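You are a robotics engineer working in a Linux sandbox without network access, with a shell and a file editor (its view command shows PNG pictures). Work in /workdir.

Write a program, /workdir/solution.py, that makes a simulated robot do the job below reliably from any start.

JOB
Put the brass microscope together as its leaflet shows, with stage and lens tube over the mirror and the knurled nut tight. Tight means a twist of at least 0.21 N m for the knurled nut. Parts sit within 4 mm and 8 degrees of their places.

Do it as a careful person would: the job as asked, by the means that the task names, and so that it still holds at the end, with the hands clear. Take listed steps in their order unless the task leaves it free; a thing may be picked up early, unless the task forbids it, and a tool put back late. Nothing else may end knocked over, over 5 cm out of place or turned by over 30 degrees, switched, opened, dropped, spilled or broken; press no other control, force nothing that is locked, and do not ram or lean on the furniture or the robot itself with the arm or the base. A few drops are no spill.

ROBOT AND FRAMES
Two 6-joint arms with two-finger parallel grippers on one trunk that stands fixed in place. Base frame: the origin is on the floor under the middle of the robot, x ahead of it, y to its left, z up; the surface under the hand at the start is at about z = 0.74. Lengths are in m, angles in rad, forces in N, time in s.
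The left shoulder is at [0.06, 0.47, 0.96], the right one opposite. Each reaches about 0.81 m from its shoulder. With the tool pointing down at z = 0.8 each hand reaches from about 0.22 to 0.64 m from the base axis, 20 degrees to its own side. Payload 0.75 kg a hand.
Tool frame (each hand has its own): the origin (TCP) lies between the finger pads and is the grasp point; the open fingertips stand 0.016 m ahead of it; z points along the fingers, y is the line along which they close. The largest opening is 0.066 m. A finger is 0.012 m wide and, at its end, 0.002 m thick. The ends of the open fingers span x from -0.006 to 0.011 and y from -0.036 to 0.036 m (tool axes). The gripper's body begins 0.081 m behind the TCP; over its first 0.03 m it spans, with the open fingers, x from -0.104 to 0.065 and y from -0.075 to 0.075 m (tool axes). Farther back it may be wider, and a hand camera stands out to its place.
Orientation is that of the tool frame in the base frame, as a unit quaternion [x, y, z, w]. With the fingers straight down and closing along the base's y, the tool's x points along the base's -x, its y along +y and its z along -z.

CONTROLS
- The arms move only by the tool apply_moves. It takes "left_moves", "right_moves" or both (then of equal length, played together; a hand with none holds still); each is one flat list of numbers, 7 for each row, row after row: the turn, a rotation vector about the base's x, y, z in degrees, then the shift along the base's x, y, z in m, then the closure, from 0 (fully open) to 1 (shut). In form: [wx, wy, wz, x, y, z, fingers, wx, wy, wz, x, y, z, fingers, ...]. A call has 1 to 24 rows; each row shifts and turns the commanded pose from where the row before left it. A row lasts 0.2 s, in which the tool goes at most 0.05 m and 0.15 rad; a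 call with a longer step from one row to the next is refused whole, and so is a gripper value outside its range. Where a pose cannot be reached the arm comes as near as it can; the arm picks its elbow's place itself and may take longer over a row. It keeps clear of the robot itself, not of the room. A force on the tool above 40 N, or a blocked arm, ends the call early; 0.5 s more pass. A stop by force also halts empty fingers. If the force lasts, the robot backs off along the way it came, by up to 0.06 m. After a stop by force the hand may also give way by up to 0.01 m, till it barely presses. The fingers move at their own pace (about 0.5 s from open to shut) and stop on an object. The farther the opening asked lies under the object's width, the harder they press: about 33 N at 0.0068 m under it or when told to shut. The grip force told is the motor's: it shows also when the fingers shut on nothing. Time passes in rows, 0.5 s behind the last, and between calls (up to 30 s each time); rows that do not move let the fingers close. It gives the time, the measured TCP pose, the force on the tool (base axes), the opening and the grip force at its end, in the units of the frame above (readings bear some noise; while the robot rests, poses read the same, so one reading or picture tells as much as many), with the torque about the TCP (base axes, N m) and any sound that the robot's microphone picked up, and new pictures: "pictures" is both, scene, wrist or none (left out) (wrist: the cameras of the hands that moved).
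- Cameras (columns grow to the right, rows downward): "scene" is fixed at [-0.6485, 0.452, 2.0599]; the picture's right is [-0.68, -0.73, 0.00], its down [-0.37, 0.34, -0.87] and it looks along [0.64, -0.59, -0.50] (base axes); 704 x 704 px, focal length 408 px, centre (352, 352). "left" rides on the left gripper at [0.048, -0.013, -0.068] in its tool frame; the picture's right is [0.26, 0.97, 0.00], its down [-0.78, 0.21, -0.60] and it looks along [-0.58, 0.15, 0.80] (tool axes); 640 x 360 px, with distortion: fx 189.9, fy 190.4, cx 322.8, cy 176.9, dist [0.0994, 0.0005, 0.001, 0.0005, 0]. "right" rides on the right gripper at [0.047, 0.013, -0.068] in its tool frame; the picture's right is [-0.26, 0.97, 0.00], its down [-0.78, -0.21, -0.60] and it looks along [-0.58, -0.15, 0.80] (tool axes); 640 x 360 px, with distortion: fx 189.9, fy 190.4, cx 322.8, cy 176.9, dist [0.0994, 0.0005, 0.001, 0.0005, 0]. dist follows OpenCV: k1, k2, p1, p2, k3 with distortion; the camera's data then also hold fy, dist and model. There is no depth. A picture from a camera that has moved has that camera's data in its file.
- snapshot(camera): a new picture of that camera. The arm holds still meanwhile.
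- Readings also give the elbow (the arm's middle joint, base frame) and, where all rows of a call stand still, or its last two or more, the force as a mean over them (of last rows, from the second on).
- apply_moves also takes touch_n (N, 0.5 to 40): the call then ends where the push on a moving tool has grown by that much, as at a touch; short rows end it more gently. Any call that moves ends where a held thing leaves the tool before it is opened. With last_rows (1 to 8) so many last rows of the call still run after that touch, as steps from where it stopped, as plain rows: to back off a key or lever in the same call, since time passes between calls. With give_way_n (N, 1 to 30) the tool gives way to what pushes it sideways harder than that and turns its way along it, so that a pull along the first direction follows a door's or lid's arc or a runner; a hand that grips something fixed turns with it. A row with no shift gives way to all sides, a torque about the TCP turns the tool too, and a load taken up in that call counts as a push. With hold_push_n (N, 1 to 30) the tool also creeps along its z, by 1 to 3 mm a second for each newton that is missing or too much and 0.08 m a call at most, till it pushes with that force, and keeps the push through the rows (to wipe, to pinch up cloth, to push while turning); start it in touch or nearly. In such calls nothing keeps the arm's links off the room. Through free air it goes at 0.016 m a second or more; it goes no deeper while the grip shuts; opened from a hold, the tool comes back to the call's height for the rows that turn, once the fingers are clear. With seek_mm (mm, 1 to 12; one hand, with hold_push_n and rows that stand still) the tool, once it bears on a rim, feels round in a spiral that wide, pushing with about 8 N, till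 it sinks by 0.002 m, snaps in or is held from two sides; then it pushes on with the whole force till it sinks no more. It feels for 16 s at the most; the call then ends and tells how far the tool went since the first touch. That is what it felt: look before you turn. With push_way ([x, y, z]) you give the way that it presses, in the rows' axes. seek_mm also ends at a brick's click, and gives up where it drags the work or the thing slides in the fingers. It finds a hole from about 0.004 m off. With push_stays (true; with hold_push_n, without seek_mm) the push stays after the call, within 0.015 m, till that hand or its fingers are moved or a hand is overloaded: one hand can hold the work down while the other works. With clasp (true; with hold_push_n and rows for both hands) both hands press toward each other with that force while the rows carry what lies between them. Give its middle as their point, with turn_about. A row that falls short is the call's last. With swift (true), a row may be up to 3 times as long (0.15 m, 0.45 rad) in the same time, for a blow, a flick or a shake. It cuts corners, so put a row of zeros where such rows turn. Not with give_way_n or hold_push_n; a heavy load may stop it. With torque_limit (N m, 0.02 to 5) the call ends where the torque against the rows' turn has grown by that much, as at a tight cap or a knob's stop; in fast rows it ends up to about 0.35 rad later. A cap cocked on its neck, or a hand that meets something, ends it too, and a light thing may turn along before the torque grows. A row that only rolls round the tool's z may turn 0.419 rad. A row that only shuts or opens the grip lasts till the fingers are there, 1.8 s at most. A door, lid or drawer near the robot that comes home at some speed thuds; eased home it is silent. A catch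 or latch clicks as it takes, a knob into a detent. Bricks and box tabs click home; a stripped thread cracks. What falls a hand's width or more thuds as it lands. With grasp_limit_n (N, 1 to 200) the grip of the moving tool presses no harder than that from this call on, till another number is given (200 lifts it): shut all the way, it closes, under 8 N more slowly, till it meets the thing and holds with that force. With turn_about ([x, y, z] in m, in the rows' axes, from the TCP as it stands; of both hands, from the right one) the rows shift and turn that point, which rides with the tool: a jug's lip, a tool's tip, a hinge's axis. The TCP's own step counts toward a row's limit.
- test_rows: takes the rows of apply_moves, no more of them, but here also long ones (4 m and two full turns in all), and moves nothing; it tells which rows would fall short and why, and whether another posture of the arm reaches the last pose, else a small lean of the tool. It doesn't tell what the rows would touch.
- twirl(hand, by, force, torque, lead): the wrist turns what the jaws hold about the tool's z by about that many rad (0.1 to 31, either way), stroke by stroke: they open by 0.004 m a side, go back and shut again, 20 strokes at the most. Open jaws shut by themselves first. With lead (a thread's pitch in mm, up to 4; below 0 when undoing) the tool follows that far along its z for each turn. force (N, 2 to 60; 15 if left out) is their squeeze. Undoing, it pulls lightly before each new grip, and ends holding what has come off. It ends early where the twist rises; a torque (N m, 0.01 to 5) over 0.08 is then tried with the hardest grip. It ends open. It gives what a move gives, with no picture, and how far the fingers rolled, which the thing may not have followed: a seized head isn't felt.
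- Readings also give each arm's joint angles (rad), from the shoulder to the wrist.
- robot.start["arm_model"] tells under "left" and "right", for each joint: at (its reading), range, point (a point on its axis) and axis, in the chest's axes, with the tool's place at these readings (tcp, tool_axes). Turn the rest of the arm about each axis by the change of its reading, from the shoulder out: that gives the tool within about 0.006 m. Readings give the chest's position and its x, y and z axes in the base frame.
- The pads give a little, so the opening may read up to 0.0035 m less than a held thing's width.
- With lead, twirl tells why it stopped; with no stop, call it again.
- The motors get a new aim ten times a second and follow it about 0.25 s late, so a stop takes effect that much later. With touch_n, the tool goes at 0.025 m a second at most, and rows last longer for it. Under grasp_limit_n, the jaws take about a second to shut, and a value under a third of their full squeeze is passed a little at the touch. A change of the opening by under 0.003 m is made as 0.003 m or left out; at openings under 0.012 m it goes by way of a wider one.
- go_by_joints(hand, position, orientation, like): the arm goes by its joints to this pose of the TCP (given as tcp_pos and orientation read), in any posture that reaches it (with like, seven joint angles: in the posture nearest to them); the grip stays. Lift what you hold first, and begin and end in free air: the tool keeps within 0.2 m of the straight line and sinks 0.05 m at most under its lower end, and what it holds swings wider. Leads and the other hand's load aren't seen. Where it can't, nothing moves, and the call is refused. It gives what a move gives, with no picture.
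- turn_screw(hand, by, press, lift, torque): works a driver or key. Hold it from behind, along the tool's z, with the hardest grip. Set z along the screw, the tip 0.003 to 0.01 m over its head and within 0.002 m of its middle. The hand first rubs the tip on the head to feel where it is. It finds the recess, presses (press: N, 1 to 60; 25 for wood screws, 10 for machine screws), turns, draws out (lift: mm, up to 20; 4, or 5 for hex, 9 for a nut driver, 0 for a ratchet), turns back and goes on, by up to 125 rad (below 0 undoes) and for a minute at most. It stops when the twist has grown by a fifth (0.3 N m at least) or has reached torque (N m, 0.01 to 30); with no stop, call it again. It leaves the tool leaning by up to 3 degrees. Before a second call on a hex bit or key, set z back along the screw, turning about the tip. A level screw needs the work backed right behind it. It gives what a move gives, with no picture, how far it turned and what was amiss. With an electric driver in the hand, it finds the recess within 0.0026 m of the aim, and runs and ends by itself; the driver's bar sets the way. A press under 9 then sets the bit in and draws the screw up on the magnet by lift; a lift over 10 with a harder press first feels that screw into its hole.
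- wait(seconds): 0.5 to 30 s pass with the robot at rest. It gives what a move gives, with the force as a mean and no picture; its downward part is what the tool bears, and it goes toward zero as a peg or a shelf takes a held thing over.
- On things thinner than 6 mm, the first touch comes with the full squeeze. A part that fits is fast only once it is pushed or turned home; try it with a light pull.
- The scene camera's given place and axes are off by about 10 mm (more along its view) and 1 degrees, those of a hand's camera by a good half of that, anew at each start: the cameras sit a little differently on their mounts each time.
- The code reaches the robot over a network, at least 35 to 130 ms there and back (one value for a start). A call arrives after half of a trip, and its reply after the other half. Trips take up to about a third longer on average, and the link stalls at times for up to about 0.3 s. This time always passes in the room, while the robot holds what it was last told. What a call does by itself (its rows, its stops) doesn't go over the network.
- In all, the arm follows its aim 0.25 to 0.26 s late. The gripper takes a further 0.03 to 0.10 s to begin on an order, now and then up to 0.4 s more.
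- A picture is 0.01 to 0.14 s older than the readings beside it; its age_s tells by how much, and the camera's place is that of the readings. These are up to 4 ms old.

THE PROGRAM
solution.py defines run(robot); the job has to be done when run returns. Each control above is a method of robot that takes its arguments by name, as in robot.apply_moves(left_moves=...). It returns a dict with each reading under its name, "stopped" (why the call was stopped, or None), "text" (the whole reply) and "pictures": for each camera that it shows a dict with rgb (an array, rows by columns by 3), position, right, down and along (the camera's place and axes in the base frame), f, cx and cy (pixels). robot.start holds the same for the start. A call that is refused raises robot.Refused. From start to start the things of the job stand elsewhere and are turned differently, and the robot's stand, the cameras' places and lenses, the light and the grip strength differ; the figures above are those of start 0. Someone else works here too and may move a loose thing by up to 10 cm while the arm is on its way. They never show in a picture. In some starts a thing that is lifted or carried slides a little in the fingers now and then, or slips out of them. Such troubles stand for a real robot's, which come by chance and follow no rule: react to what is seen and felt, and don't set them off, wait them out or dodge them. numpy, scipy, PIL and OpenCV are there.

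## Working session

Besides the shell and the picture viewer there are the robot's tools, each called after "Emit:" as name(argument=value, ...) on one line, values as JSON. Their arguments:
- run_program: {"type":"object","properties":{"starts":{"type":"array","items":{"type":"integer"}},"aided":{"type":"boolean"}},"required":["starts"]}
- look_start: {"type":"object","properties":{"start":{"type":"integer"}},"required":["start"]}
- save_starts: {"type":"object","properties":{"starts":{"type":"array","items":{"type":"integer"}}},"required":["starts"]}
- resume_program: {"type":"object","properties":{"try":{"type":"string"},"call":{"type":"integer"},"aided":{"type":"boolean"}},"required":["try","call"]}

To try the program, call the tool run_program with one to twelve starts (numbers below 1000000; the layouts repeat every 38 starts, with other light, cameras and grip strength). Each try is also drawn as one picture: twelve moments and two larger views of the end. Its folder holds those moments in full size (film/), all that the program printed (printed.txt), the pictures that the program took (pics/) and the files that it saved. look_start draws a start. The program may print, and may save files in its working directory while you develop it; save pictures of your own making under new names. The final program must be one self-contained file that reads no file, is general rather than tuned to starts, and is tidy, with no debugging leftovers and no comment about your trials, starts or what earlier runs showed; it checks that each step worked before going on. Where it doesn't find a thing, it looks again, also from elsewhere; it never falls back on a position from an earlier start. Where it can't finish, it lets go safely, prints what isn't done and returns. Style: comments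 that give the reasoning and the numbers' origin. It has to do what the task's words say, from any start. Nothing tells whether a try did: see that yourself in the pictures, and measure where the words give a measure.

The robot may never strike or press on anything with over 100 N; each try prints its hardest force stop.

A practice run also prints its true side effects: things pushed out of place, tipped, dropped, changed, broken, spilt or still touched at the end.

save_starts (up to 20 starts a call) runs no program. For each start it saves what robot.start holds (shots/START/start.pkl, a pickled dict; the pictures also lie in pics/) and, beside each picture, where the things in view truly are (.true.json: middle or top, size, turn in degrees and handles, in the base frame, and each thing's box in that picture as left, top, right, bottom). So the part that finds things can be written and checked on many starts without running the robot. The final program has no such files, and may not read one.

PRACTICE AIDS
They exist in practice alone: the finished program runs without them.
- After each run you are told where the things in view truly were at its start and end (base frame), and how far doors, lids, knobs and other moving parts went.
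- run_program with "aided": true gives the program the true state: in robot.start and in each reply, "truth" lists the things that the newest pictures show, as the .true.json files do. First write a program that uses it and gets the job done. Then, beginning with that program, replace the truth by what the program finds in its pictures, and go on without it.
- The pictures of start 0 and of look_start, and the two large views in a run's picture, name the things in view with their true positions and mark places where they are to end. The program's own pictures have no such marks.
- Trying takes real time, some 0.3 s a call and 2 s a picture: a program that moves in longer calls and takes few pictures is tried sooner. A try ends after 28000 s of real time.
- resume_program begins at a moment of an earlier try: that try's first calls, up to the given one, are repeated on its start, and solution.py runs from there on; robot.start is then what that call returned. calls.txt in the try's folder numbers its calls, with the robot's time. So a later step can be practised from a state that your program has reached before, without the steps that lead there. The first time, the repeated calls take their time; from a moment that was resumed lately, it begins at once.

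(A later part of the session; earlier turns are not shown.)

View /tmp/m.png

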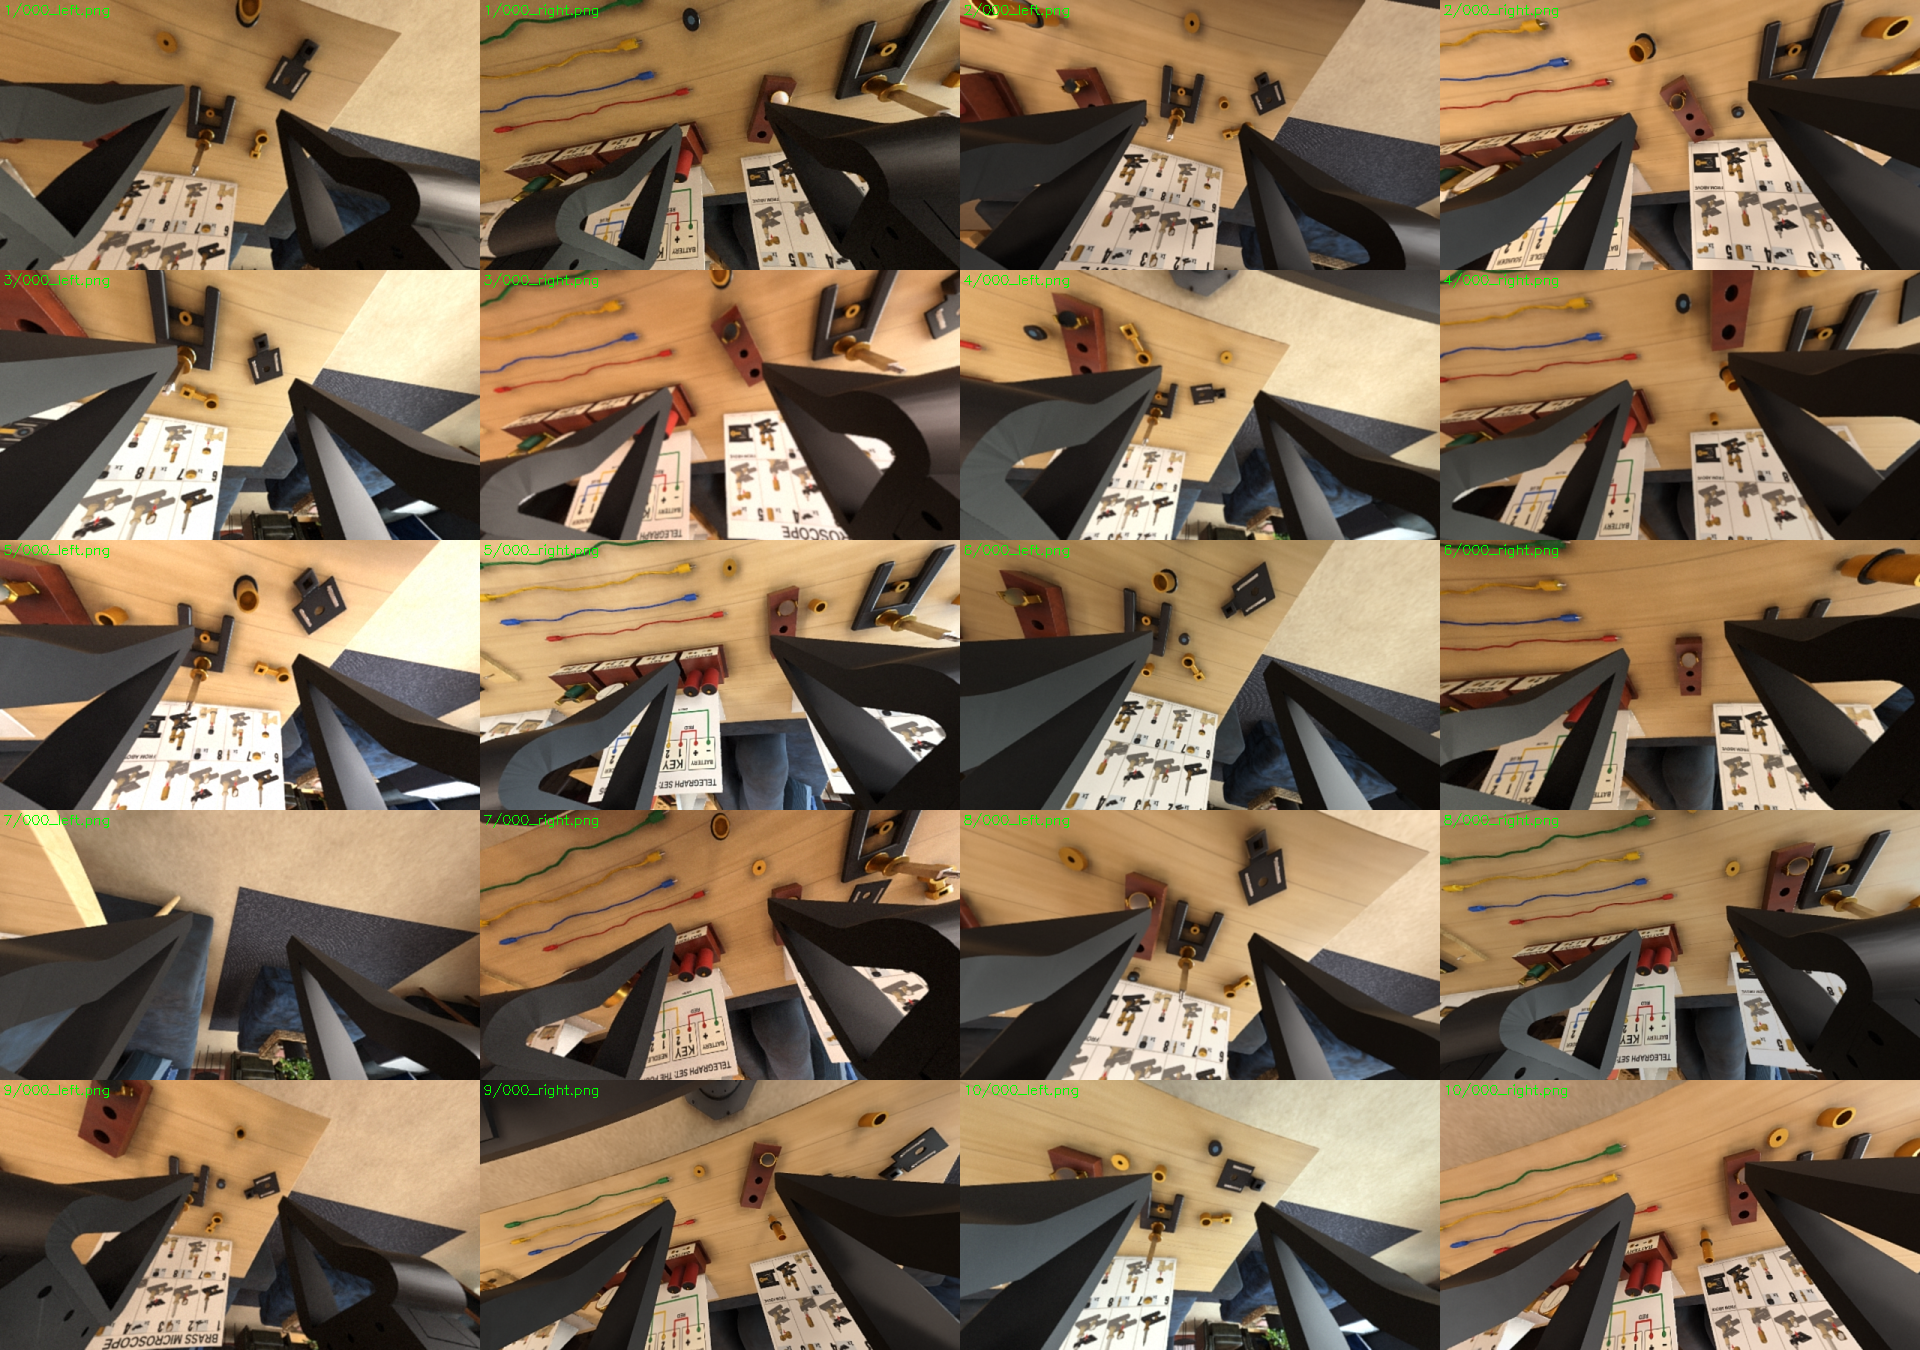

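```bash
cd /workdir; cat > dev/kin.py <<'E'
import numpy as np
from scipy.spatial.transform import Rotation as Rot
def rx(a): c,s=np.cos(a),np.sin(a); return np.array([[1,0,0],[0,c,-s],[0,s,c]])
def ry(a): c,s=np.cos(a),np.sin(a); return np.array([[c,0,s],[0,1,0],[-s,0,c]])
def rz(a): c,s=np.cos(a),np.sin(a); return np.array([[c,-s,0],[s,c,0],[0,0,1]])
SIDE={'left':-1,'right':1}
UP,FORE,HAND=np.array([0.06,0,0.3]),0.3,0.19975
def shoulder(h): return np.array([0.06,-0.47*SIDE[h],0.96])
def fk(h,q):
    s=SIDE[h]
    A=rz(s*q[0])@ry(q[1]); B=A@ry(q[2]-np.pi/2)
    w=shoulder(h)+A@UP+B[:,0]*FORE
    R=B@rx(s*q[3])@ry(q[4])@rx(s*q[5])@ry(np.pi/2)
    return w+HAND*R[:,2],R
LIM=np.array([[-3.054,3.054],[-1.815,1.2217],[0.035,3.1067],[-3.054,3.054],[-1.8326,2.199],[-3.054,3.054]])
def ik(h,p,R):
    s=SIDE[h]; w=p-HAND*R[:,2]-shoulder(h)
    az=np.arctan2(w[1],w[0]); r=np.hypot(w[0],w[1]); d=np.linalg.norm(w); L=np.linalg.norm(UP); off=np.arctan2(UP[0],UP[2])
    c=(d*d-L*L-FORE*FORE)/(2*L*FORE)
    if abs(c)>1: return None
    bend=np.arccos(c)
    q1=np.arctan2(r,w[2])-np.arctan2(FORE*np.sin(bend),L+FORE*np.cos(bend))-off
    q2=bend+off
    M=(rz(az)@ry(q1+q2-np.pi/2)).T@R@ry(-np.pi/2)
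    q4=np.arccos(np.clip(M[0,0],-1,1)); q3=np.arctan2(M[1,0],-M[2,0]); q5=np.arctan2(M[0,1],M[0,2])
    return np.array([s*az,q1,q2,s*q3,q4,s*q5])
def q6(r,h): return np.delete(np.array(r[h+'_joint angles']),2)
E
cat > /tmp/a.py <<'E'
import sys; sys.path.insert(0,'/workdir/dev')
from kin import *
import pickle
np.set_printoptions(precision=1,suppress=True,linewidth=200)
for run,h,rng in (('005_start0','left',(1,53)),('006_start0','left',(1,100))):
    L=pickle.load(open(f'runs/{run}/log.pkl','rb'))
    r=L[0][2]; qp=q6(r,h); p,R=fk(h,qp)
    p=np.array(r[h+'_tcp_pos'])
    bias=p-fk(h,qp)[0]; p=p-bias
    for i in range(*rng):
        n,kw,r=L[i]
        if h+'_moves' not in kw: continue
        for row in np.array(kw[h+'_moves']).reshape(-1,7):
            R=Rot.from_rotvec(np.radians(row[:3])).as_matrix()@R; p=p+row[3:6]
        q=q6(r,h); qc=ik(h,p,R)
        pf,Rf=fk(h,q)
        print(i,'moved',(q-qp)*1000,'cmd-meas',(qc-q)*1000,'fk-read',(pf-r[h+'_tcp_pos'])*1000,'r %.2f'%np.hypot(*(pf-shoulder(h))[:2]))
        qp=q
E
python3 /tmp/a.py
```

```text
1 moved [ 56. 113. -87.  -2. -40.  56.] cmd-meas [ 2.6  7.9 -6.6  2.  -7.9  8.6] fk-read [ 0.4  0.1 -0.1] r 0.46
2 moved [ 0.  2. -3.  0.  0.  0.] cmd-meas [ 2.6  5.9 -3.6  2.  -7.9  8.6] fk-read [ 0.5  0.1 -0. ] r 0.46
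3 moved [0. 0. 0. 0. 0. 2.] cmd-meas [ 2.6  5.9 -3.6  2.  -7.9  6.6] fk-read [0.4 0.3 0.2] r 0.46
4 moved [2. 2. 0. 0. 0. 0.] cmd-meas [ 0.6  3.9 -3.6  2.  -7.9  6.6] fk-read [-0.2 -0.5 -0.8] r 0.46
5 moved [ 0.  0. -2.  0.  0.  0.] cmd-meas [-0.6  6.9 -6.3  2.  -6.2  5.5] fk-read [ 0.2 -0.5  0.4] r 0.46
6 moved [ 0.  2. -2.  0.  0.  0.] cmd-meas [-1.7  7.9 -9.1  2.  -4.5  4.3] fk-read [-0.  -0.3 -0.3] r 0.46
7 moved [ 0.  5. -7.  0.  0.  0.] cmd-meas [-2.9  6.  -6.9  2.  -2.7  3.1] fk-read [ 0.2 -0.4  0.2] r 0.46
8 moved [-2.  3. -7.  0.  2.  0.] cmd-meas [-2.   6.1 -4.6  2.  -3.   2. ] fk-read [0.6 0.1 0.3] r 0.47
9 moved [0. 0. 0. 0. 0. 0.] cmd-meas [-3.2  9.1 -9.5  2.  -1.2  0.8] fk-read [0.5 0.2 0.2] r 0.47
10 moved [ 0.  7. -8.  0.  2.  0.] cmd-meas [-4.3  5.2 -6.3  2.  -1.5 -0.3] fk-read [0.5 0.1 0. ] r 0.47
11 moved [ 0.  2. -4.  0.  1.  0.] cmd-meas [-5.4  6.3 -7.2  2.  -0.7 -1.4] fk-read [ 0.7  0.  -0. ] r 0.47
12 moved [-2.  3. -2.  0.  0. -2.] cmd-meas [ -4.6   6.4 -10.1   2.    1.1  -0.6] fk-read [ 0.8  0.1 -0.2] r 0.47
13 moved [ 0.  0. -3.  0.  4.  0.] cmd-meas [-3.4  3.3 -2.2  2.  -4.7  0.6] fk-read [0.7 0.1 0.4] r 0.47
14 moved [0. 0. 0. 0. 0. 0.] cmd-meas [-2.3  0.2  2.7  2.  -6.5  1.7] fk-read [0.6 0.1 0.4] r 0.47
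15 moved [0. 0. 0. 0. 0. 0.] cmd-meas [-1.2 -2.9  7.5  2.  -8.2  2.8] fk-read [0.6 0.1 0.4] r 0.47
16 moved [ 0.  0.  0.  0. -2.  0.] cmd-meas [-0.  -5.9 12.4  2.  -8.   4. ] fk-read [ 0.6 -0.   0.5] r 0.47
17 moved [ 0.  0.  7.  0. -2.  2.] cmd-meas [ 1.1 -9.  10.1  2.  -7.7  3.1] fk-read [ 0.1 -0.1  0.2] r 0.47
18 moved [ 0.  0.  9.  0. -5.  0.] cmd-meas [  2.3 -12.1   5.9   2.   -4.5   4.3] fk-read [ 0.4  0.  -0. ] r 0.47
19 moved [0. 0. 3. 0. 0. 0.] cmd-meas [  3.4 -15.1   7.7   2.   -6.2   5.5] fk-read [0.5 0.2 0.5] r 0.47
20 moved [ 0.  0.  2.  0. -2.  0.] cmd-meas [  4.6 -18.1  10.4   2.   -5.9   6.6] fk-read [0.4 0.3 0. ] r 0.47
21 moved [ 0.  0.  1.  0. -1.  0.] cmd-meas [  2.8 -20.1  12.4   2.   -5.9   4.8] fk-read [0.4 0.3 0.1] r 0.47
22 moved [ 0. -1.  4.  0. -2.  0.] cmd-meas [  1.  -21.   11.4   2.   -5.    3. ] fk-read [0.9 0.1 0.2] r 0.46
23 moved [ 0. -4.  7.  0. -2.  0.] cmd-meas [ -0.9 -18.9   7.4   2.   -4.1   1.1] fk-read [0.7 0.4 0.2] r 0.46
24 moved [ 0. -2.  3.  0.  0.  0.] cmd-meas [ -2.7 -18.8   7.4   2.   -5.1  -0.7] fk-read [ 0.1  0.2 -0.4] r 0.46
25 moved [ 0. -1.  0.  0.  0.  0.] cmd-meas [ -4.5 -19.7  10.3   2.   -6.2  -2.5] fk-read [0.2 0.1 0.1] r 0.46
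26 moved [ 0. -4.  9.  0. -5.  0.] cmd-meas [ -6.4 -17.6   4.2   2.   -2.2  -4.4] fk-read [ 0.7 -0.  -0.6] r 0.46
27 moved [-1. -2.  2.  0.  0. -2.] cmd-meas [ -7.2 -17.5   5.1   2.   -3.2  -4.2] fk-read [ 0.3 -0.3  0.2] r 0.46
28 moved [-2. -3.  5.  0.  0. -3.] cmd-meas [ -7.1 -16.4   3.    2.   -4.3  -3.1] fk-read [ 0.  -0.1 -0.5] r 0.46
29 moved [ 0. -2.  0.  0. -2.  0.] cmd-meas [ -5.2 -12.5   0.1   2.   -1.2  -1.2] fk-read [ 0.3 -0.4  0.4] r 0.46
30 moved [0. 0. 0. 0. 0. 0.] cmd-meas [ -3.4 -10.6  -2.8   2.   -0.2   0.6] fk-read [ 0.3 -0.4  0.2] r 0.46
31 moved [0. 0. 0. 0. 2. 0.] cmd-meas [-1.5 -8.7 -5.7  2.  -1.2  2.5] fk-read [ 0.2 -0.4  0.1] r 0.46
32 moved [ 0.  0. -2.  0.  2.  0.] cmd-meas [ 0.3 -6.8 -6.6  2.  -2.1  4.3] fk-read [ 0.5 -0.4  0.5] r 0.46
33 moved [ 0.  0. -7.  0.  5.  0.] cmd-meas [ 2.1 -4.9 -2.6  2.  -6.1  6.1] fk-read [ 0.2 -0.2  0. ] r 0.46
34 moved [ 0.  0. -1.  0.  0.  0.] cmd-meas [ 4.  -3.  -4.6  2.  -5.   8. ] fk-read [ 0.3 -0.2  0.1] r 0.46
35 moved [ 2.  0. -2.  0.  0.  1.] cmd-meas [ 3.8 -1.1 -5.6  2.  -3.9  8.8] fk-read [ 0.2 -0.7 -0.1] r 0.46
36 moved [ 3.  0. -5.  0.  2.  4.] cmd-meas [ 2.6  0.9 -3.6  2.  -4.9  6.6] fk-read [ 0.1 -0.4 -0.1] r 0.46
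37 moved [0. 0. 0. 0. 1. 0.] cmd-meas [ 2.6  0.4 -6.3  2.  -2.7  6.6] fk-read [ 0.2 -0.2 -0.3] r 0.46
38 moved [ 0.  0. -2.  0.  2.  0.] cmd-meas [ 2.6 -0.  -6.9  2.  -1.6  6.6] fk-read [ 0.4 -0.3 -0.2] r 0.46
39 moved [ 0.  0. -2.  0.  2.  1.] cmd-meas [ 2.6 -0.5 -7.6  2.  -0.5  5.6] fk-read [ 0.5 -0.2  0.3] r 0.46
40 moved [ 0.  0. -2.  0.  3.  0.] cmd-meas [ 2.6 -0.9 -8.3  2.  -0.4  5.6] fk-read [ 0.5 -0.1  0.2] r 0.46
41 moved [ 0.  0. -1.  0.  2.  0.] cmd-meas [  2.6  -1.3 -10.    2.    0.7   5.6] fk-read [ 0.4  0.1 -0. ] r 0.46
42 moved [ 0.  0. -2.  0.  2.  0.] cmd-meas [  2.6  -1.7 -10.8   2.    1.9   5.6] fk-read [ 0.6 -0.2 -0. ] r 0.46
43 moved [ 0.  0. -4.  0.  5.  0.] cmd-meas [ 2.6 -2.1 -9.5  2.   0.   5.6] fk-read [ 0.5 -0.1 -0.1] r 0.46
44 moved [ 0.  0. -3.  0.  4.  0.] cmd-meas [ 2.6 -2.5 -9.3  2.  -0.9  5.6] fk-read [ 0.3  0.1 -0.2] r 0.46
45 moved [ 0.  0. -2.  0.  0.  0.] cmd-meas [ 2.6 -2.1 -4.5  2.  -4.   5.6] fk-read [ 0.6 -0.2  0.2] r 0.46
46 moved [ 0.  0.  0.  0. -2.  0.] cmd-meas [ 2.6 -1.7 -1.8  2.  -5.1  5.6] fk-read [ 0.6 -0.1  0.1] r 0.46
47 moved [ 2.  0.  0.  0. -2.  0.] cmd-meas [ 0.6 -1.3  1.   2.  -6.3  5.6] fk-read [ 0.2 -0.7 -0.1] r 0.46
48 moved [ 0.  0.  0.  0. -5.  0.] cmd-meas [ 0.6 -0.9  3.7  2.  -4.4  5.6] fk-read [ 0.1 -0.7 -0.1] r 0.46
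49 moved [0. 0. 0. 0. 0. 0.] cmd-meas [ 0.6 -0.5  6.4  2.  -7.5  5.6] fk-read [-0.1 -0.6  0. ] r 0.46
50 moved [ 0.  0.  0.  0. -5.  0.] cmd-meas [ 0.6 -0.   9.1  2.  -5.6  5.6] fk-read [ 0.2 -0.6  0. ] r 0.46
51 moved [ 0.  0.  2.  0. -4.  0.] cmd-meas [ 0.6  0.4  9.7  2.  -4.7  5.6] fk-read [ 0.2 -0.7  0.3] r 0.46
52 moved [ 0.  0.  2.  0. -2.  0.] cmd-meas [ 0.6  0.9 10.4  2.  -5.9  5.6] fk-read [ 0.  -0.6  0.2] r 0.46
2 moved [ 0.  0.  0. -2. -3.  0.] cmd-meas [0. 0. 0. 2. 3. 0.] fk-read [ 0.5  0.1 -0.6] r 0.43
3 moved [  -50.   -75.   339.    18.  -236. -2405.] cmd-meas [  5.6 -28.   34.  -15.9 -51.3  10.4] fk-read [ 0.9 -0.4  0.3] r 0.38
4 moved [   0.  204.  171.    3. -398.   -5.] cmd-meas [  5.6   1.9  26.8 -18.8 -50.9  15.3] fk-read [ 0.3 -0.1 -0.4] r 0.39
5 moved [   0. -204. -153.    0.  388.    0.] cmd-meas [  5.6 -28.   16.  -18.9 -41.3  15.4] fk-read [ 0.3 -0.2 -0.4] r 0.38
6 moved [ -4.  -9.  -4.   5. -13. 771.] cmd-meas [  9.6 -19.   20.1 -23.8 -28.4  29.7] fk-read [ 0.7  0.3 -0.3] r 0.38
7 moved [  -1.  196.  185.    9. -403.   -5.] cmd-meas [ 10.6  18.8  -1.1 -32.7 -23.1  34.6] fk-read [ 0.4 -0.1 -0.1] r 0.38
8 moved [   0. -198. -164.   -3.  393.   11.] cmd-meas [ 10.6 -17.   -0.9 -29.8 -18.4  23.7] fk-read [ 0.3 -0.3  0.1] r 0.38
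9 moved [  0.  -7.  -5.  -7.  -7. 785.] cmd-meas [ 10.6 -10.1   4.2 -22.9 -11.6  24.2] fk-read [ 0.4 -0.  -0.3] r 0.38
10 moved [   0.  208.  173.    3. -401.    0.] cmd-meas [ 10.6  15.8  -5.  -25.8  -8.3  24.1] fk-read [-0.3  0.2 -0.6] r 0.38
11 moved [   1. -204. -156.   -2.  389.    3.] cmd-meas [  9.6 -14.1 -12.8 -23.9   0.4  21.2] fk-read [-0.1 -0.2 -0.1] r 0.38
12 moved [  7. -11.  -3. -21.   0. 798.] cmd-meas [ 2.7 -3.2 -9.8 -3.   0.3  8.7] fk-read [0.5 0.1 0.1] r 0.38
13 moved [   0.  201.  165.    0. -395.    0.] cmd-meas [  2.7  29.7 -11.   -3.   -2.4   8.7] fk-read [ 0.7  0.1 -0. ] r 0.38
14 moved [  -1. -197. -167.    0.  398.    0.] cmd-meas [ 3.7 -7.2 -7.8 -3.  -2.7  8.7] fk-read [ 0.3 -0.1 -0.1] r 0.38
15 moved [ 10.  -4.  -4. -20.   6. 798.] cmd-meas [-6.2 -3.1 -3.8 16.9 -8.6 -3.8] fk-read [ 0.3 -0.6  0.5] r 0.38
16 moved [   0.  213.  161.   -2. -400.   12.] cmd-meas [ -6.2  17.8  -1.   18.8  -6.3 -15.7] fk-read [ 0.2 -0.1 -0.3] r 0.39
17 moved [   0. -204. -162.    2.  398.   -2.] cmd-meas [ -6.2 -12.1  -2.8  16.9  -6.6 -13.8] fk-read [ 0.3 -0.2  0.2] r 0.38
18 moved [  5.   0.  -7.  -9.  17. 782.] cmd-meas [-11.2 -12.    4.1  25.8 -23.4 -10.3] fk-read [ 0.4  0.2 -0.3] r 0.38
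19 moved [   2.  208.  169.   -2. -403.   19.] cmd-meas [-13.2  13.8  -1.1  27.7 -18.1 -29.2] fk-read [ 0.4 -0.2 -0.3] r 0.38
20 moved [   0. -208. -157.    2.  398.   -2.] cmd-meas [-13.2 -12.   -7.9  25.8 -18.4 -27.3] fk-read [ 0.6 -0.4 -0.1] r 0.38
21 moved [   45.   288.  -426.   -46.   440. -2310.] cmd-meas [  6.   12.9 -14.5 -14.4  -0.6  -2.3] fk-read [ 0.5 -0.2 -0.4] r 0.41
22 moved [   0.  197.  157.   -5. -365.   14.] cmd-meas [  6.   21.6 -13.9 -12.4   2.4  15.6] fk-read [ 0.1 -0.2  0.3] r 0.41
23 moved [   2. -169. -162.    2.  365.  -13.] cmd-meas [  4.  -15.1  -9.5 -11.4  -0.6  -3.3] fk-read [ 0.4 -0.1 -0.1] r 0.41
24 moved [ -218.  -655.   909.   501. -1030.  -535.] cmd-meas [  3.   -1.1   9.8 -10.1 -30.2  11.9] fk-read [ 0.6 -0.2 -0.1] r 0.35
25 moved [  -16.   384.   162.  1087.  -366. -1170.] cmd-meas [ 19.   26.1  -0.3  74.9 -33.9 -56.8] fk-read [ 0.2 -0.  -0.1] r 0.36
26 moved [    0.  -385.  -132. -1047.   349.  1124.] cmd-meas [ 19.   -0.1 -20.2 -50.1 -13.2  57.9] fk-read [ 0.3 -0.  -0.4] r 0.35
27 moved [  527.   295.  -368. -1063.   567.  2674.] cmd-meas [ -8.8  11.3 -20.4  24.6  -4.1  -5.4] fk-read [ 0.1 -0.3 -0.1] r 0.37
28 moved [   6.  302.  113. -159. -328.  323.] cmd-meas [-14.8  13.3  -4.5  11.8 -21.8 -15.5] fk-read [ 0.3 -0.4 -0.6] r 0.37
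29 moved [   0. -278. -124.  164.  335. -311.] cmd-meas [-14.8 -12.7  -9.4  19.6 -11.1 -17.4] fk-read [ 0.3 -0.6  0.5] r 0.37
30 moved [ -130.   180.  -391.   599.   101. -1951.] cmd-meas [ -2.1  14.8 -17.3  -6.9  -1.   -1.6] fk-read [ 0.2 -0.6  0.5] r 0.44
31 moved [  -1.  183.  169.    2. -361.   -5.] cmd-meas [ -1.1  26.2 -21.5  -8.9   0.7   3.4] fk-read [ 0.5 -0.2 -0.3] r 0.44
32 moved [   0. -157. -169.    0.  358.    0.] cmd-meas [ -1.1 -11.2 -17.3  -8.9   2.    3.4] fk-read [ 0.4 -0.2  0.2] r 0.44
33 moved [   5.   -3.  -19.  -28.   17. 1579.] cmd-meas [ -6.   -8.2   1.6  18.8 -14.9  -4.6] fk-read [ 0.4 -0.5  0.1] r 0.44
34 moved [   3.  176.  161.    0. -360.   12.] cmd-meas [ -9.   10.3   5.4  18.8 -14.2 -16.5] fk-read [ 0.  -0.  -0.6] r 0.44
35 moved [   0. -169. -149.    0.  351.   -3.] cmd-meas [ -9.  -15.2 -10.4  18.8  -5.9 -13.6] fk-read [ 0.4 -0.4 -0. ] r 0.44
36 moved [   -1.   356.  -595.    10.   559. -1566.] cmd-meas [  8.4   9.5 -15.7 -17.6   2.7  -4.9] fk-read [-0.4 -0.3 -1. ] r 0.47
37 moved [   0.  124.  215.   -1. -348.   -5.] cmd-meas [  8.4  27.7 -29.3 -15.6   7.2   9.1] fk-read [-0.1 -0.1 -0.7] r 0.47
38 moved [   0. -110. -196.    0.  343.    0.] cmd-meas [  8.4  -4.5 -34.7 -16.6   7.7   0.1] fk-read [ 0.1 -0.3 -0.6] r 0.47
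39 moved [  239.  -613.  1035.  -700. -1048.  1458.] cmd-meas [ 0.4 -5.6  0.3  3.1 -3.7  3. ] fk-read [ 0.4 -0.4  0.2] r 0.43
40 moved [   0.  286.  136. -482. -267.  591.] cmd-meas [  0.4  18.8 -20.   37.7  -0.2 -30.3] fk-read [ 0.6 -0.2 -0.1] r 0.43
41 moved [  10. -293. -106.  462.  264. -564.] cmd-meas [ -9.6   1.4 -29.7  23.1  -0.7 -24. ] fk-read [ 0.5  0.  -0. ] r 0.42
42 moved [  -78.   356.  -693.   749.   572. -2103.] cmd-meas [ 13.   10.1 -15.6 -18.8  -3.   11.2] fk-read [ 0.3 -0.3  0.1] r 0.48
43 moved [   0.  175.  162.    7. -343.  -15.] cmd-meas [ 13.   14.   -0.5 -25.8 -16.   26.1] fk-read [ 0.1 -0.2 -0.5] r 0.48
44 moved [   0. -137. -183.    0.  356.    5.] cmd-meas [ 13.  -27.9   5.4 -25.8 -16.   21.2] fk-read [ 0.4 -0.1  0.1] r 0.48
45 moved [  3. -17.  16. -14. -20. 787.] cmd-meas [ 10.  -10.9 -10.5 -11.9   3.9  19.6] fk-read [ 0.1 -0.3 -0.4] r 0.48
46 moved [   4.  141.  190.    0. -359.    2.] cmd-meas [  6.   26.9 -23.4 -11.9   6.9  17.6] fk-read [ 0. -1. -0.] r 0.48
47 moved [   3. -143. -173.    0.  351.    5.] cmd-meas [  3.   -8.9 -27.5 -11.9  11.9  12.6] fk-read [-0.4 -0.4  0.2] r 0.48
48 moved [  2.   0. -12. -21.   8. 794.] cmd-meas [  1.1  -8.9 -15.6   8.9   3.9   4.1] fk-read [ 0.4 -0.3  0.1] r 0.48
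49 moved [   0.  161.  164.   -1. -354.    5.] cmd-meas [ 1.1  9.  -2.5  9.9  1.9 -0.9] fk-read [ 0.2 -0.2 -0.5] r 0.48
50 moved [   2. -157. -155.    0.  347.    0.] cmd-meas [ -0.9 -12.9 -24.6   9.9  10.9  -0.9] fk-read [-0.2 -0.7 -0.5] r 0.48
51 moved [  3.  -2. -26.  -9.  30. 784.] cmd-meas [ -3.9 -10.9   1.3  18.8 -18.9   0.6] fk-read [-0.1 -0.2 -0.2] r 0.48
52 moved [   0.  150.  195.   -7. -368.   14.] cmd-meas [ -3.9  18.  -16.6  25.8  -6.9 -13.4] fk-read [ 0.1  0.1 -0.5] r 0.48
53 moved [   2. -140. -182.    0.  354.    0.] cmd-meas [ -5.9 -20.9 -11.7  25.8  -4.9 -13.4] fk-read [ 0.6 -0.6  0.2] r 0.48
54 moved [  -32.   487.  -886.    71.   710. -1585.] cmd-meas [  9.   43.1 -88.1 -11.3  44.1  -3.7] fk-read [ 0.6  0.5 -0.1] r 0.51
55 moved [   6.    6.  412.   -8. -429.  -19.] cmd-meas [  3.   55.  -78.2  -8.2  33.5   0.9] fk-read [-0.1 -0.4 -0.4] r 0.51
56 moved [   0.   15. -447.    1.  450.    9.] cmd-meas [  3.   22.1 -53.1  -4.3  23.1   6.3] fk-read [ 0.1 -0.3 -0.8] r 0.51
57 moved [  270.  -722.  1328.  -614. -1106.  1314.] cmd-meas [ -3.9  -4.1 -13.9   6.9   2.6   4.1] fk-read [-0.2 -0.5 -0.1] r 0.46
58 moved [   2.  220.  138. -223. -295.  326.] cmd-meas [ -5.9  28.3 -26.7  19.3  -0.3  -8.3] fk-read [-0.1 -0.5 -0.1] r 0.46
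59 moved [   0. -218. -126.  214.  293. -317.] cmd-meas [ -5.9  -6.1 -25.9  15.9   4.6  -4.9] fk-read [ 0.1 -0.6 -0.4] r 0.46
60 moved [ -508.   614. -1173.   606.   733. -3135.] cmd-meas [  6.3 -42.7  69.4 -20.8 -68.    2.1] fk-read [ 0.4 -0.1 -0.3] r 0.56
61 moved [  0.   3. 105.   0. -87.  -3.] cmd-meas [  6.3 -53.   51.6 -20.8 -60.9   5.1] fk-read [ 0.1 -0.2 -0.5] r 0.56
62 moved [  -2.   -1. -113.    0.   94.    0.] cmd-meas [  8.3 -44.7  77.4 -20.8 -75.    5.1] fk-read [ 0.5  0.5 -1. ] r 0.56
63 moved [  0.  -6.  54.   2. -49. 769.] cmd-meas [  8.3 -38.9  23.8 -22.8 -26.3  21.5] fk-read [ 0.4 -0.  -0.5] r 0.56
64 moved [  0. -28. 119.   0. -92.   2.] cmd-meas [  8.3 -18.2  -8.1 -22.8 -14.2  19.5] fk-read [ 0.6 -0.1  0.5] r 0.56
65 moved [  0.  -3. -67.   0.  68.   0.] cmd-meas [  8.3  -7.9 -28.2 -22.8  -2.3  19.5] fk-read [ 0.3 -0.  -0.4] r 0.56
66 moved [  0.   0.   2.  -7. -12. 784.] cmd-meas [  8.3  -8.1 -29.9 -15.9   9.4  20.9] fk-read [ 0.1  0.3 -0.3] r 0.56
67 moved [  0.  -9.  94.   0. -89.   1.] cmd-meas [  8.3  -6.3 -36.8 -15.9  18.5  19.9] fk-read [ 0.5 -0.1 -0.1] r 0.56
68 moved [  0.  -3. -63.   0.  69.   0.] cmd-meas [  8.3   3.9 -60.9 -15.9  29.4  19.9] fk-read [ 0.4 -0.1 -0.9] r 0.56
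69 moved [  0.   0. -14. -16.   0. 786.] cmd-meas [  8.4   3.9 -46.8  -0.   29.3  19.4] fk-read [ 0.6  0.3 -0.8] r 0.56
70 moved [  2.   1.  74.  -2. -73.   7.] cmd-meas [  6.4  -4.4 -33.7   2.   22.5  12.4] fk-read [0.4 0.1 0.4] r 0.56
71 moved [  0.  -3. -53.   0.  66.   0.] cmd-meas [  6.4   5.9 -67.8   2.   36.3  12.4] fk-read [0.4 0.  0.2] r 0.56
72 moved [  4.  -2. -35. -10.  27. 783.] cmd-meas [  2.4   8.  -33.1  11.8   9.5  14.8] fk-read [-0.1  0.1  0.4] r 0.56
73 moved [  1.   4.  58.   0. -72.   6.] cmd-meas [ 1.4 -3.3 -3.9 11.8  1.7  8.8] fk-read [ 0.5 -0.6  0.1] r 0.56
74 moved [  0.   5. -87.   0.  82.   0.] cmd-meas [ 1.4 -1.  -4.1 11.8 -0.5  8.8] fk-read [ 0.2 -0.4 -0.4] r 0.56
75 moved [ -251.  -330.   682.   557.  -480. -2782.] cmd-meas [  3.6  -3.7  -0.5 -12.5 -29.6   1.7] fk-read [ 0.6 -0.3  0.1] r 0.53
76 moved [  -2.   93.   74.   48. -147. -116.] cmd-meas [  5.6  -6.6  24.6  -5.  -43.1   3. ] fk-read [ 0.6  0.6 -0.5] r 0.53
77 moved [  0. -61. -79. -43. 147. 102.] cmd-meas [  5.6 -35.7   4.5 -17.5 -29.6  15.7] fk-read [ 0.7  0.5 -0.7] r 0.53
78 moved [ 185. -261.  389. -337. -520. 1015.] cmd-meas [ 15.8 -10.2  -6.3 -46.7  -4.   59.5] fk-read [ 0.6  0.4 -0.1] r 0.51
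79 moved [   0.   89.   93.   71. -192.  -76.] cmd-meas [ 15.8  16.2  -8.  -50.9 -14.8  57.5] fk-read [ 0.3  0.3 -0.3] r 0.51
80 moved [   2. -101.  -67.  -75.  192.   85.] cmd-meas [ 13.8   1.8 -32.3 -42.7  -4.   50.5] fk-read [ 0.1 -0.3  0.6] r 0.50
81 moved [ 199.  171. -349. -483.  408. 1215.] cmd-meas [  2.6  22.1 -38.3   1.3  19.9  13.2] fk-read [ 0.7 -0.1  0.2] r 0.53
82 moved [   0.   74.  109.  -40. -185.   70.] cmd-meas [  2.6  32.9 -36.9   4.6  17.8  10. ] fk-read [ 0.4 -0.3 -0.2] r 0.53
83 moved [   5.  -41. -114.   31.  184.  -51.] cmd-meas [ -2.4 -10.9 -33.3  10.3  20.9  -5.8] fk-read [ 0.6 -0.   0.2] r 0.53
84 moved [ -87.  158. -356.  278.  410. -199.] cmd-meas [ -4.9  25.7 -52.1   4.9  30.7   5.1] fk-read [-0.1 -0.3 -0.4] r 0.53
85 moved [   0.  120.  182.    3. -309.    2.] cmd-meas [ -4.9  22.2 -28.9   1.9  18.1   3.1] fk-read [-0.1 -0.4 -0.2] r 0.53
86 moved [   0.  -72. -224.    0.  333.    0.] cmd-meas [ -4.9 -22.3 -10.1   1.9   6.7   3.1] fk-read [-0.  -0.5  0.4] r 0.53
87 moved [ -326.  -178.   358.   552.  -316. -2070.] cmd-meas [  8.5  -7.5   5.2 -13.5 -32.9   2.4] fk-read [-0.1 -0.7 -0.2] r 0.53
88 moved [   0.  212.  126.  120. -286. -236.] cmd-meas [  8.5  -3.4  13.8  -6.2 -37.8   4.4] fk-read [-0.7 -0.4 -1. ] r 0.53
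89 moved [   0. -184. -128. -115.  283.  224.] cmd-meas [  8.5 -35.5   7.2 -18.5 -29.9  14.4] fk-read [ 0.2 -0.5  0.3] r 0.53
90 moved [ 232.  318. -605. -417. -122. 1160.] cmd-meas [  6.4  15.4 -49.8 -32.   17.2  31.1] fk-read [ 0.  -0.2 -0.7] r 0.66
91 moved [   0.   33.  150.   14. -194.  -28.] cmd-meas [  6.4  16.8 -34.2 -30.6  12.5  31.7] fk-read [ 0.  -0.3 -0.1] r 0.66
92 moved [   0.   -7. -143.  -14.  188.   25.] cmd-meas [  6.4 -10.6 -56.8 -32.   23.2  34.1] fk-read [-0.1 -0.3 -0.2] r 0.66
93 moved [ 136.   86. -224. -412.  170.  817.] cmd-meas [  3.9  40.  -96.4  -6.5  49.6   9.7] fk-read [-0.5 -0.4 -0.5] r 0.67
94 moved [   0.   14.  222.  -47. -222.   82.] cmd-meas [  3.9  11.1 -58.5   8.7  37.2   5.7] fk-read [ 0.3 -0.1 -0.9] r 0.67
95 moved [   0.   -2. -252.   40.  239.  -74.] cmd-meas [  3.9  28.  -66.4   0.5  32.6   1.7] fk-read [ 0.3 -0.2 -0.7] r 0.67
96 moved [ -60. -313.  730.   94. -719. -321.] cmd-meas [  3.5 -23.2  -6.5 -24.2  -0.1  31.8] fk-read [ 0.4  0.  -0.5] r 0.65
97 moved [   0.   93.  108. -129. -230.  138.] cmd-meas [  3.5  10.1 -29.4 -25.6  26.   35.8] fk-read [ 0.5  0.1 -0.4] r 0.65
98 moved [   0. -162. -174.  166.  363. -176.] cmd-meas [  3.5  -1.3 -61.8 -15.3  32.3  14.3] fk-read [ 0.4  0.3 -0.3] r 0.65
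99 moved [-274. -723.  768.  153.  689.  164.] cmd-meas [-2.1 -3.   4.6 -3.   6.8  8.9] fk-read [ 0.3  0.1 -0.1] r 0.32
```

```bash
cd /workdir; cat > dev/lib1.py <<'E'
import pickle, time
def ori(tilt=0,yaw=0,roll=0):
    return rz(np.radians(yaw))@ry(np.radians(180-tilt))@rz(np.radians(-roll))
def rv(R): return Rot.from_matrix(R).as_rotvec()
def ex(w): return Rot.from_rotvec(w).as_matrix()
def okq(q): return q is not None and np.all(q>LIM[:,0]+0.05) and np.all(q<LIM[:,1]-0.05) and q[4]>0.3 and q[2]>0.45
def truth(r): return {t['name']:t for t in r['truth']}
class Dev:
    def __init__(s,robot):
        s.robot=robot; s.r=dict(robot.start); s.log=[]; s.g={'left':0.,'right':0.}; s.tag=''
        s.cmd={h:s.pose(h) for h in ('left','right')}
        s.keep('start',{},robot.start); s.T=truth(robot.start) if 'truth' in robot.start else {}
    def keep(s,name,kw,r):
        s.r.update(r); s.log.append((name,kw,r,s.tag))
        if 'truth' in r and hasattr(s,'T'): s.T.update(truth(r))
    def call(s,name,**kw):
        r=getattr(s.robot,name)(**kw); s.keep(name,kw,r); return r
    def save(s): pickle.dump(s.log,open('log.pkl','wb'))
    def snap(s,c,tag=None):
        if tag: s.tag=tag
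        return s.call('snapshot',camera=c)
    def pose(s,h): return np.array(s.r[h+'_tcp_pos']), Rot.from_quat(s.r[h+'_orientation']).as_matrix()
    def follow(s,h,poses,g=None,pic='none',still=0,say=True,**kw):
        if g is not None: s.g[h]=g
        rows=[]; p0,R0=s.cmd[h]
        for p,R in poses:
            rows.append([float(x) for x in [*np.degrees(rv(R@R0.T)),*(p-p0),s.g[h]]]); p0,R0=p,R
        rows+=[[0]*6+[s.g[h]]]*still
        s.cmd[h]=(p0,R0)
        while rows:
            part,rows=rows[:24],rows[24:]
            r=s.call('apply_moves',**{h+'_moves':sum(part,[])},pictures=pic if not rows else 'none',**kw)
            short=[k+': '+str(r[k]) for k in r if 'reach' in k]
            if r['stopped'] or short:
                s.cmd[h]=s.pose(h); print('STOP',r['stopped'],short); break
        p1,R1=s.pose(h)
        if say: print(h[0],s.tag,np.round(p0,3),'err',np.round((p1-p0)*1000,1),np.round(np.degrees(rv(R1@R0.T)),1),'F',r[h+'_ft_force'],'gap',r[h+'_finger_gap'],r[h+'_gripper_force'])
        return r
    def line(s,h,p,R=None,step=0.04,**kw):
        p0,R0=s.cmd[h]; p=np.array(p,float); R=R0 if R is None else R
        w=rv(R@R0.T); n=int(max(1,np.ceil(np.linalg.norm(p-p0)/step),np.ceil(np.linalg.norm(w)/0.13)))
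        return s.follow(h,[(p0+(p-p0)*k/n,ex(w*k/n)@R0) for k in range(1,n+1)],**kw)
    def joint(s,h,p,R,**kw):
        q0=ik(h,*s.cmd[h]); q1=ik(h,np.array(p,float),R)
        P=[fk(h,q0+(q1-q0)*t) for t in np.linspace(0,1,200)]
        out=[]; last=P[0]
        for a,b in zip(P[1:],P[2:]+[None]):
            if b is None or np.linalg.norm(b[0]-last[0])>0.042 or np.linalg.norm(rv(b[1]@last[1].T))>0.14: out.append(a); last=a
        return s.follow(h,out,**kw)
    def over(s,h,p,R,zs=0.95,**kw):
        p=np.array(p,float); up=np.array([p[0],p[1],max(p[2],zs)])
        if not all(okq(ik(h,p+(up-p)*t,R)) for t in np.linspace(0,1,6)): print('skip',s.tag); return None
        p0=s.cmd[h][0]
        if p0[2]<zs-0.005: s.line(h,[p0[0],p0[1],zs],say=False)
        s.joint(h,up,R,say=False)
        return s.line(h,p,R,**kw)
    def settle(s,h,p,n=2):
        for k in range(n):
            e=np.array(p)-s.pose(h)[0]
            if np.linalg.norm(e)<0.0015: break
            s.line(h,s.cmd[h][0]+e,still=1)
    def grip(s,h,g,**kw): return s.follow(h,[s.cmd[h]],g=g,**kw)
E
cat > dev/e3.py <<'E'
def run(robot):
    d=Dev(robot); T=d.T
    try: work(d,T)
    finally: d.save()
def work(d,T):
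    HOME={'left':[0.30,0.32,1.0],'right':[0.28,-0.32,1.0]}
    def show(h,name,p,yaw,spin):
        o='left' if h=='right' else 'right'; s=SIDE[h]
        d.tag=name; p=np.array(p,float)
        if d.over(h,p+[0,0,0.04],ori(0,yaw),g=0,pic='wrist',still=1) is None: return
        d.settle(h,p+[0,0,0.04]); d.line(h,d.cmd[h][0]-[0,0,0.04],step=0.02,still=1); d.settle(h,p); d.snap(h)
        back=d.cmd[h]
        d.grip(h,1.0,grasp_limit_n=20,still=3,pic='wrist')
        S=np.array([0.30,-0.03*s,0.97])
        d.over(h,S,ori(0,0),zs=0.97,pic='wrist')
        for tilt,dist,dz,ys in ((54,0.045,0.012,spin),(30,0.03,-0.02,spin[:2]),(85,0.04,-0.005,spin[:1])):
            hd=-s*90
            R=ori(tilt,hd); f=np.array([0,-s*1.0,0])
            q=S-f*dist+[0,0,dz-0.03]
            if not okq(ik(o,q,R)): print('no view',tilt); continue
            d.joint(o,q-f*0.08,R,say=False); d.line(o,q,R)
            for y in ys:
                d.joint(h,S,ori(0,y),say=False); d.snap(o)
            d.line(o,q-f*0.08,R,say=False)
        d.joint(o,HOME[o],ori(),say=False)
        d.over(h,back[0]+[0,0,0.03],back[1],zs=0.97); d.line(h,back[0],step=0.01,still=2)
        d.grip(h,0.0,still=2); d.line(h,back[0]+[0,0,0.06]); d.over(h,HOME[h],ori(),zs=0.97)
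    for h in HOME: d.joint(h,HOME[h],ori())
    def c(n,dz=0): return np.array(T[n]['centre'])+[0,0,dz]
    def along(n,dy):
        a=np.radians(T[n]['yaw']); return c(n)+dy*np.array([-np.sin(a),np.cos(a),0])
    def wrap(a): return (a+90)%180-90
    show('right','mirror',c('swivel mirror',0.016),wrap(T['swivel mirror']['yaw']+90),[0,45,90,-45])
    show('left','stage',along('microscope stage',0.04)+[0,0,0.012],wrap(T['microscope stage']['yaw']+90),[0,45,-45])
    show('left','column',c('brass column',0.016),0,[0,30])
    show('left','arm',along('microscope arm',0.032)+[0,0,0.012],wrap(T['microscope arm']['yaw']+90),[0,45,-45])
    show('left','nut',c('knurled nut',0.014),0,[0,30])
    show('right','tube',c('lens tube',0.045),0,[0,30])
    # is the foot loose?
    d.tag='foot'; p=along('microscope foot',0.045); p[2]=0.87
    d.over('left',p+[0,0,0.05],ori(0,0),g=0,pic='wrist',zs=0.97); d.settle('left',p+[0,0,0.05]); d.line('left',d.cmd['left'][0]-[0,0,0.05],step=0.02,still=1); d.settle('left',p); d.snap('left')
    d.grip('left',1.0,grasp_limit_n=200,still=3,pic='wrist')
    for k in range(5): d.line('left',d.cmd['left'][0]+[0,0,0.01],still=3); print(d.T['microscope foot'])
    d.snap('left')
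    d.line('left',d.cmd['left'][0]+[-0.06,0.03,0],still=3,pic='wrist'); print(d.T['microscope foot'])
    for k in range(5): d.line('left',d.cmd['left'][0]-[0,0,0.01],still=3); print(d.T['microscope foot'])
    d.grip('left',0.0,still=2); d.line('left',d.cmd['left'][0]+[0,0,0.08],pic='wrist')
E
cat dev/kin.py dev/lib1.py dev/e3.py > solution.py
```

```text
(no output)
```

Emit:
run_program(starts=[2], aided=true)

```text
start 2: the program ran to its end; ended at 353 s after 264 calls; force stops 1, the hardest at 46 N; side effects: none; picture: runs/007_start2/film.png
truly, at the start (base frame, m): swivel mirror middle [0.43, -0.136, 0.784], turned -57.0 degrees; microscope stage middle [0.355, 0.299, 0.749], turned 134.0 degrees; brass column middle [0.398, 0.198, 0.757], turned -122.0 degrees; microscope arm middle [0.476, 0.268, 0.752], turned -146.0 degrees; lens tube middle [0.323, -0.162, 0.795], turned 64.0 degrees; black eyepiece middle [0.498, -0.006, 0.756], turned -49.0 degrees; knurled nut middle [0.26, 0.086, 0.747], turned -38.0 degrees; optics block middle [0.483, -0.119, 0.757], turned -72.0 degrees; microscope foot middle [0.413, 0.085, 0.814], turned -90.0 degrees; red plug middle [0.374, -0.297, 0.747], turned 0.0 degrees; green plug middle [0.219, -0.307, 0.747], turned 0.0 degrees; blue plug middle [0.324, -0.357, 0.747], turned 0.0 degrees; yellow plug middle [0.269, -0.352, 0.747], turned 0.0 degrees; microscope leaflet middle [0.711, 0.052, 0.873], turned -97.0 degrees
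truly, at the end (base frame, m): swivel mirror middle [0.393, -0.044, 0.753], turned 168.0 degrees; microscope stage middle [0.271, 0.328, 0.749], turned 138.0 degrees; brass column middle [0.4, 0.199, 0.757], turned -115.0 degrees; microscope arm middle [0.474, 0.267, 0.752], turned -142.0 degrees; lens tube middle [0.387, -0.208, 0.795], turned 51.0 degrees; black eyepiece middle [0.498, -0.006, 0.756], turned -49.0 degrees; microscope foot middle [0.375, 0.119, 0.814], turned -92.0 degrees; blue plug middle [0.324, -0.357, 0.747], turned 0.0 degrees; yellow plug middle [0.269, -0.352, 0.747], turned 0.0 degrees; red plug middle [0.374, -0.297, 0.747], turned 0.0 degrees; green plug middle [0.219, -0.307, 0.747], turned 0.0 degrees; optics block middle [0.478, -0.122, 0.757], turned -72.0 degrees; microscope leaflet middle [0.711, 0.052, 0.873], turned -97.0 degrees; telegraph set middle [0.522, -0.565, 0.813], turned -90.0 degrees
': [0.1, 0.135, 0.149], 'yaw': -91.0, 'tilt': 2, 'foot_top_z': [0.74, 0.893]}
l foot [0.456 0.082 0.894] err [ -4.5   6.7 -17.9] [ 3.4  1.1 -0.2] F [-8.9, 8.7, -14.5] gap 0.0117 32.8
{'name': 'microscope foot', 'centre': [0.41, 0.091, 0.819], 'size': [0.1, 0.135, 0.149], 'yaw': -91.0, 'tilt': 5, 'foot_top_z': [0.739, 0.899]}
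l foot [0.456 0.082 0.904] err [ -4.    6.4 -20.5] [ 3.6  1.3 -0.2] F [-4.2, 5.9, -15.0] gap 0.0117 33.0
{'name': 'microscope foot', 'centre': [0.414, 0.091, 0.824], 'size': [0.1, 0.135, 0.149], 'yaw': -91.0, 'tilt': 9, 'foot_top_z': [0.74, 0.908]}
l foot [0.456 0.082 0.914] err [ -4.6   6.6 -23.6] [ 3.8  1.5 -0.2] F [-5.0, 4.6, -16.4] gap 0.0117 33.6
{'name': 'microscope foot', 'centre': [0.414, 0.092, 0.831], 'size': [0.1, 0.135, 0.149], 'yaw': -92.0, 'tilt': 9, 'foot_top_z': [0.747, 0.915]}
l foot [0.396 0.112 0.914] err [ -2.4   5.  -28. ] [ 4.1  1.7 -0.3] F [11.2, -10.1, -15.0] gap 0.0117 32.8
{'name': 'microscope foot', 'centre': [0.36, 0.12, 0.825], 'size': [0.1, 0.135, 0.149], 'yaw': -91.0, 'tilt': 12, 'foot_top_z': [0.738, 0.911]}
l foot [0.396 0.112 0.904] err [ -0.5   6.1 -19. ] [ 3.6  1.  -0.2] F [9.1, -7.7, -11.5] gap 0.0117 33.1
{'name': 'microscope foot', 'centre': [0.361, 0.12, 0.824], 'size': [0.1, 0.135, 0.149], 'yaw': -91.0, 'tilt': 11, 'foot_top_z': [0.738, 0.91]}
l foot [0.396 0.112 0.894] err [  3.8   6.  -11.7] [2.7 0.  0. ] F [10.4, -7.3, -6.6] gap 0.0117 32.8
{'name': 'microscope foot', 'centre': [0.364, 0.12, 0.822], 'size': [0.1, 0.135, 0.149], 'yaw': -91.0, 'tilt': 9, 'foot_top_z': [0.739, 0.906]}
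l foot [0.396 0.112 0.884] err [ 6.9  5.5 -3.9] [ 2.1 -0.8  0. ] F [8.9, -5.8, -4.0] gap 0.012 32.8
{'name': 'microscope foot', 'centre': [0.366, 0.12, 0.821], 'size': [0.1, 0.135, 0.149], 'yaw': -91.0, 'tilt': 7, 'foot_top_z': [0.739, 0.903]}
l foot [0.396 0.112 0.874] err [11.3  5.4  3.2] [ 1.3 -1.8  0.2] F [10.0, -5.4, 0.0] gap 0.012 33.2
{'name': 'microscope foot', 'centre': [0.369, 0.12, 0.819], 'size': [0.1, 0.135, 0.149], 'yaw': -92.0, 'tilt': 5, 'foot_top_z': [0.739, 0.899]}
l foot [0.396 0.112 0.864] err [14.7  5.6 10.4] [ 0.7 -2.6  0.3] F [9.8, -4.4, 2.2] gap 0.012 32.5
{'name': 'microscope foot', 'centre': [0.371, 0.12, 0.818], 'size': [0.1, 0.135, 0.149], 'yaw': -92.0, 'tilt': 3, 'foot_top_z': [0.739, 0.896]}
l foot [0.396 0.112 0.864] err [0.9 0.4 6.1] [ 0.9 -1.1 -0.5] F [-0.1, 0.4, 0.9] gap 0.066 0.1
l foot [0.396 0.112 0.944] err [ -1.4   1.  -10.6] [ 2.4  0.2 -0.5] F [0.5, -0.6, -3.4] gap 0.066 0.0
```

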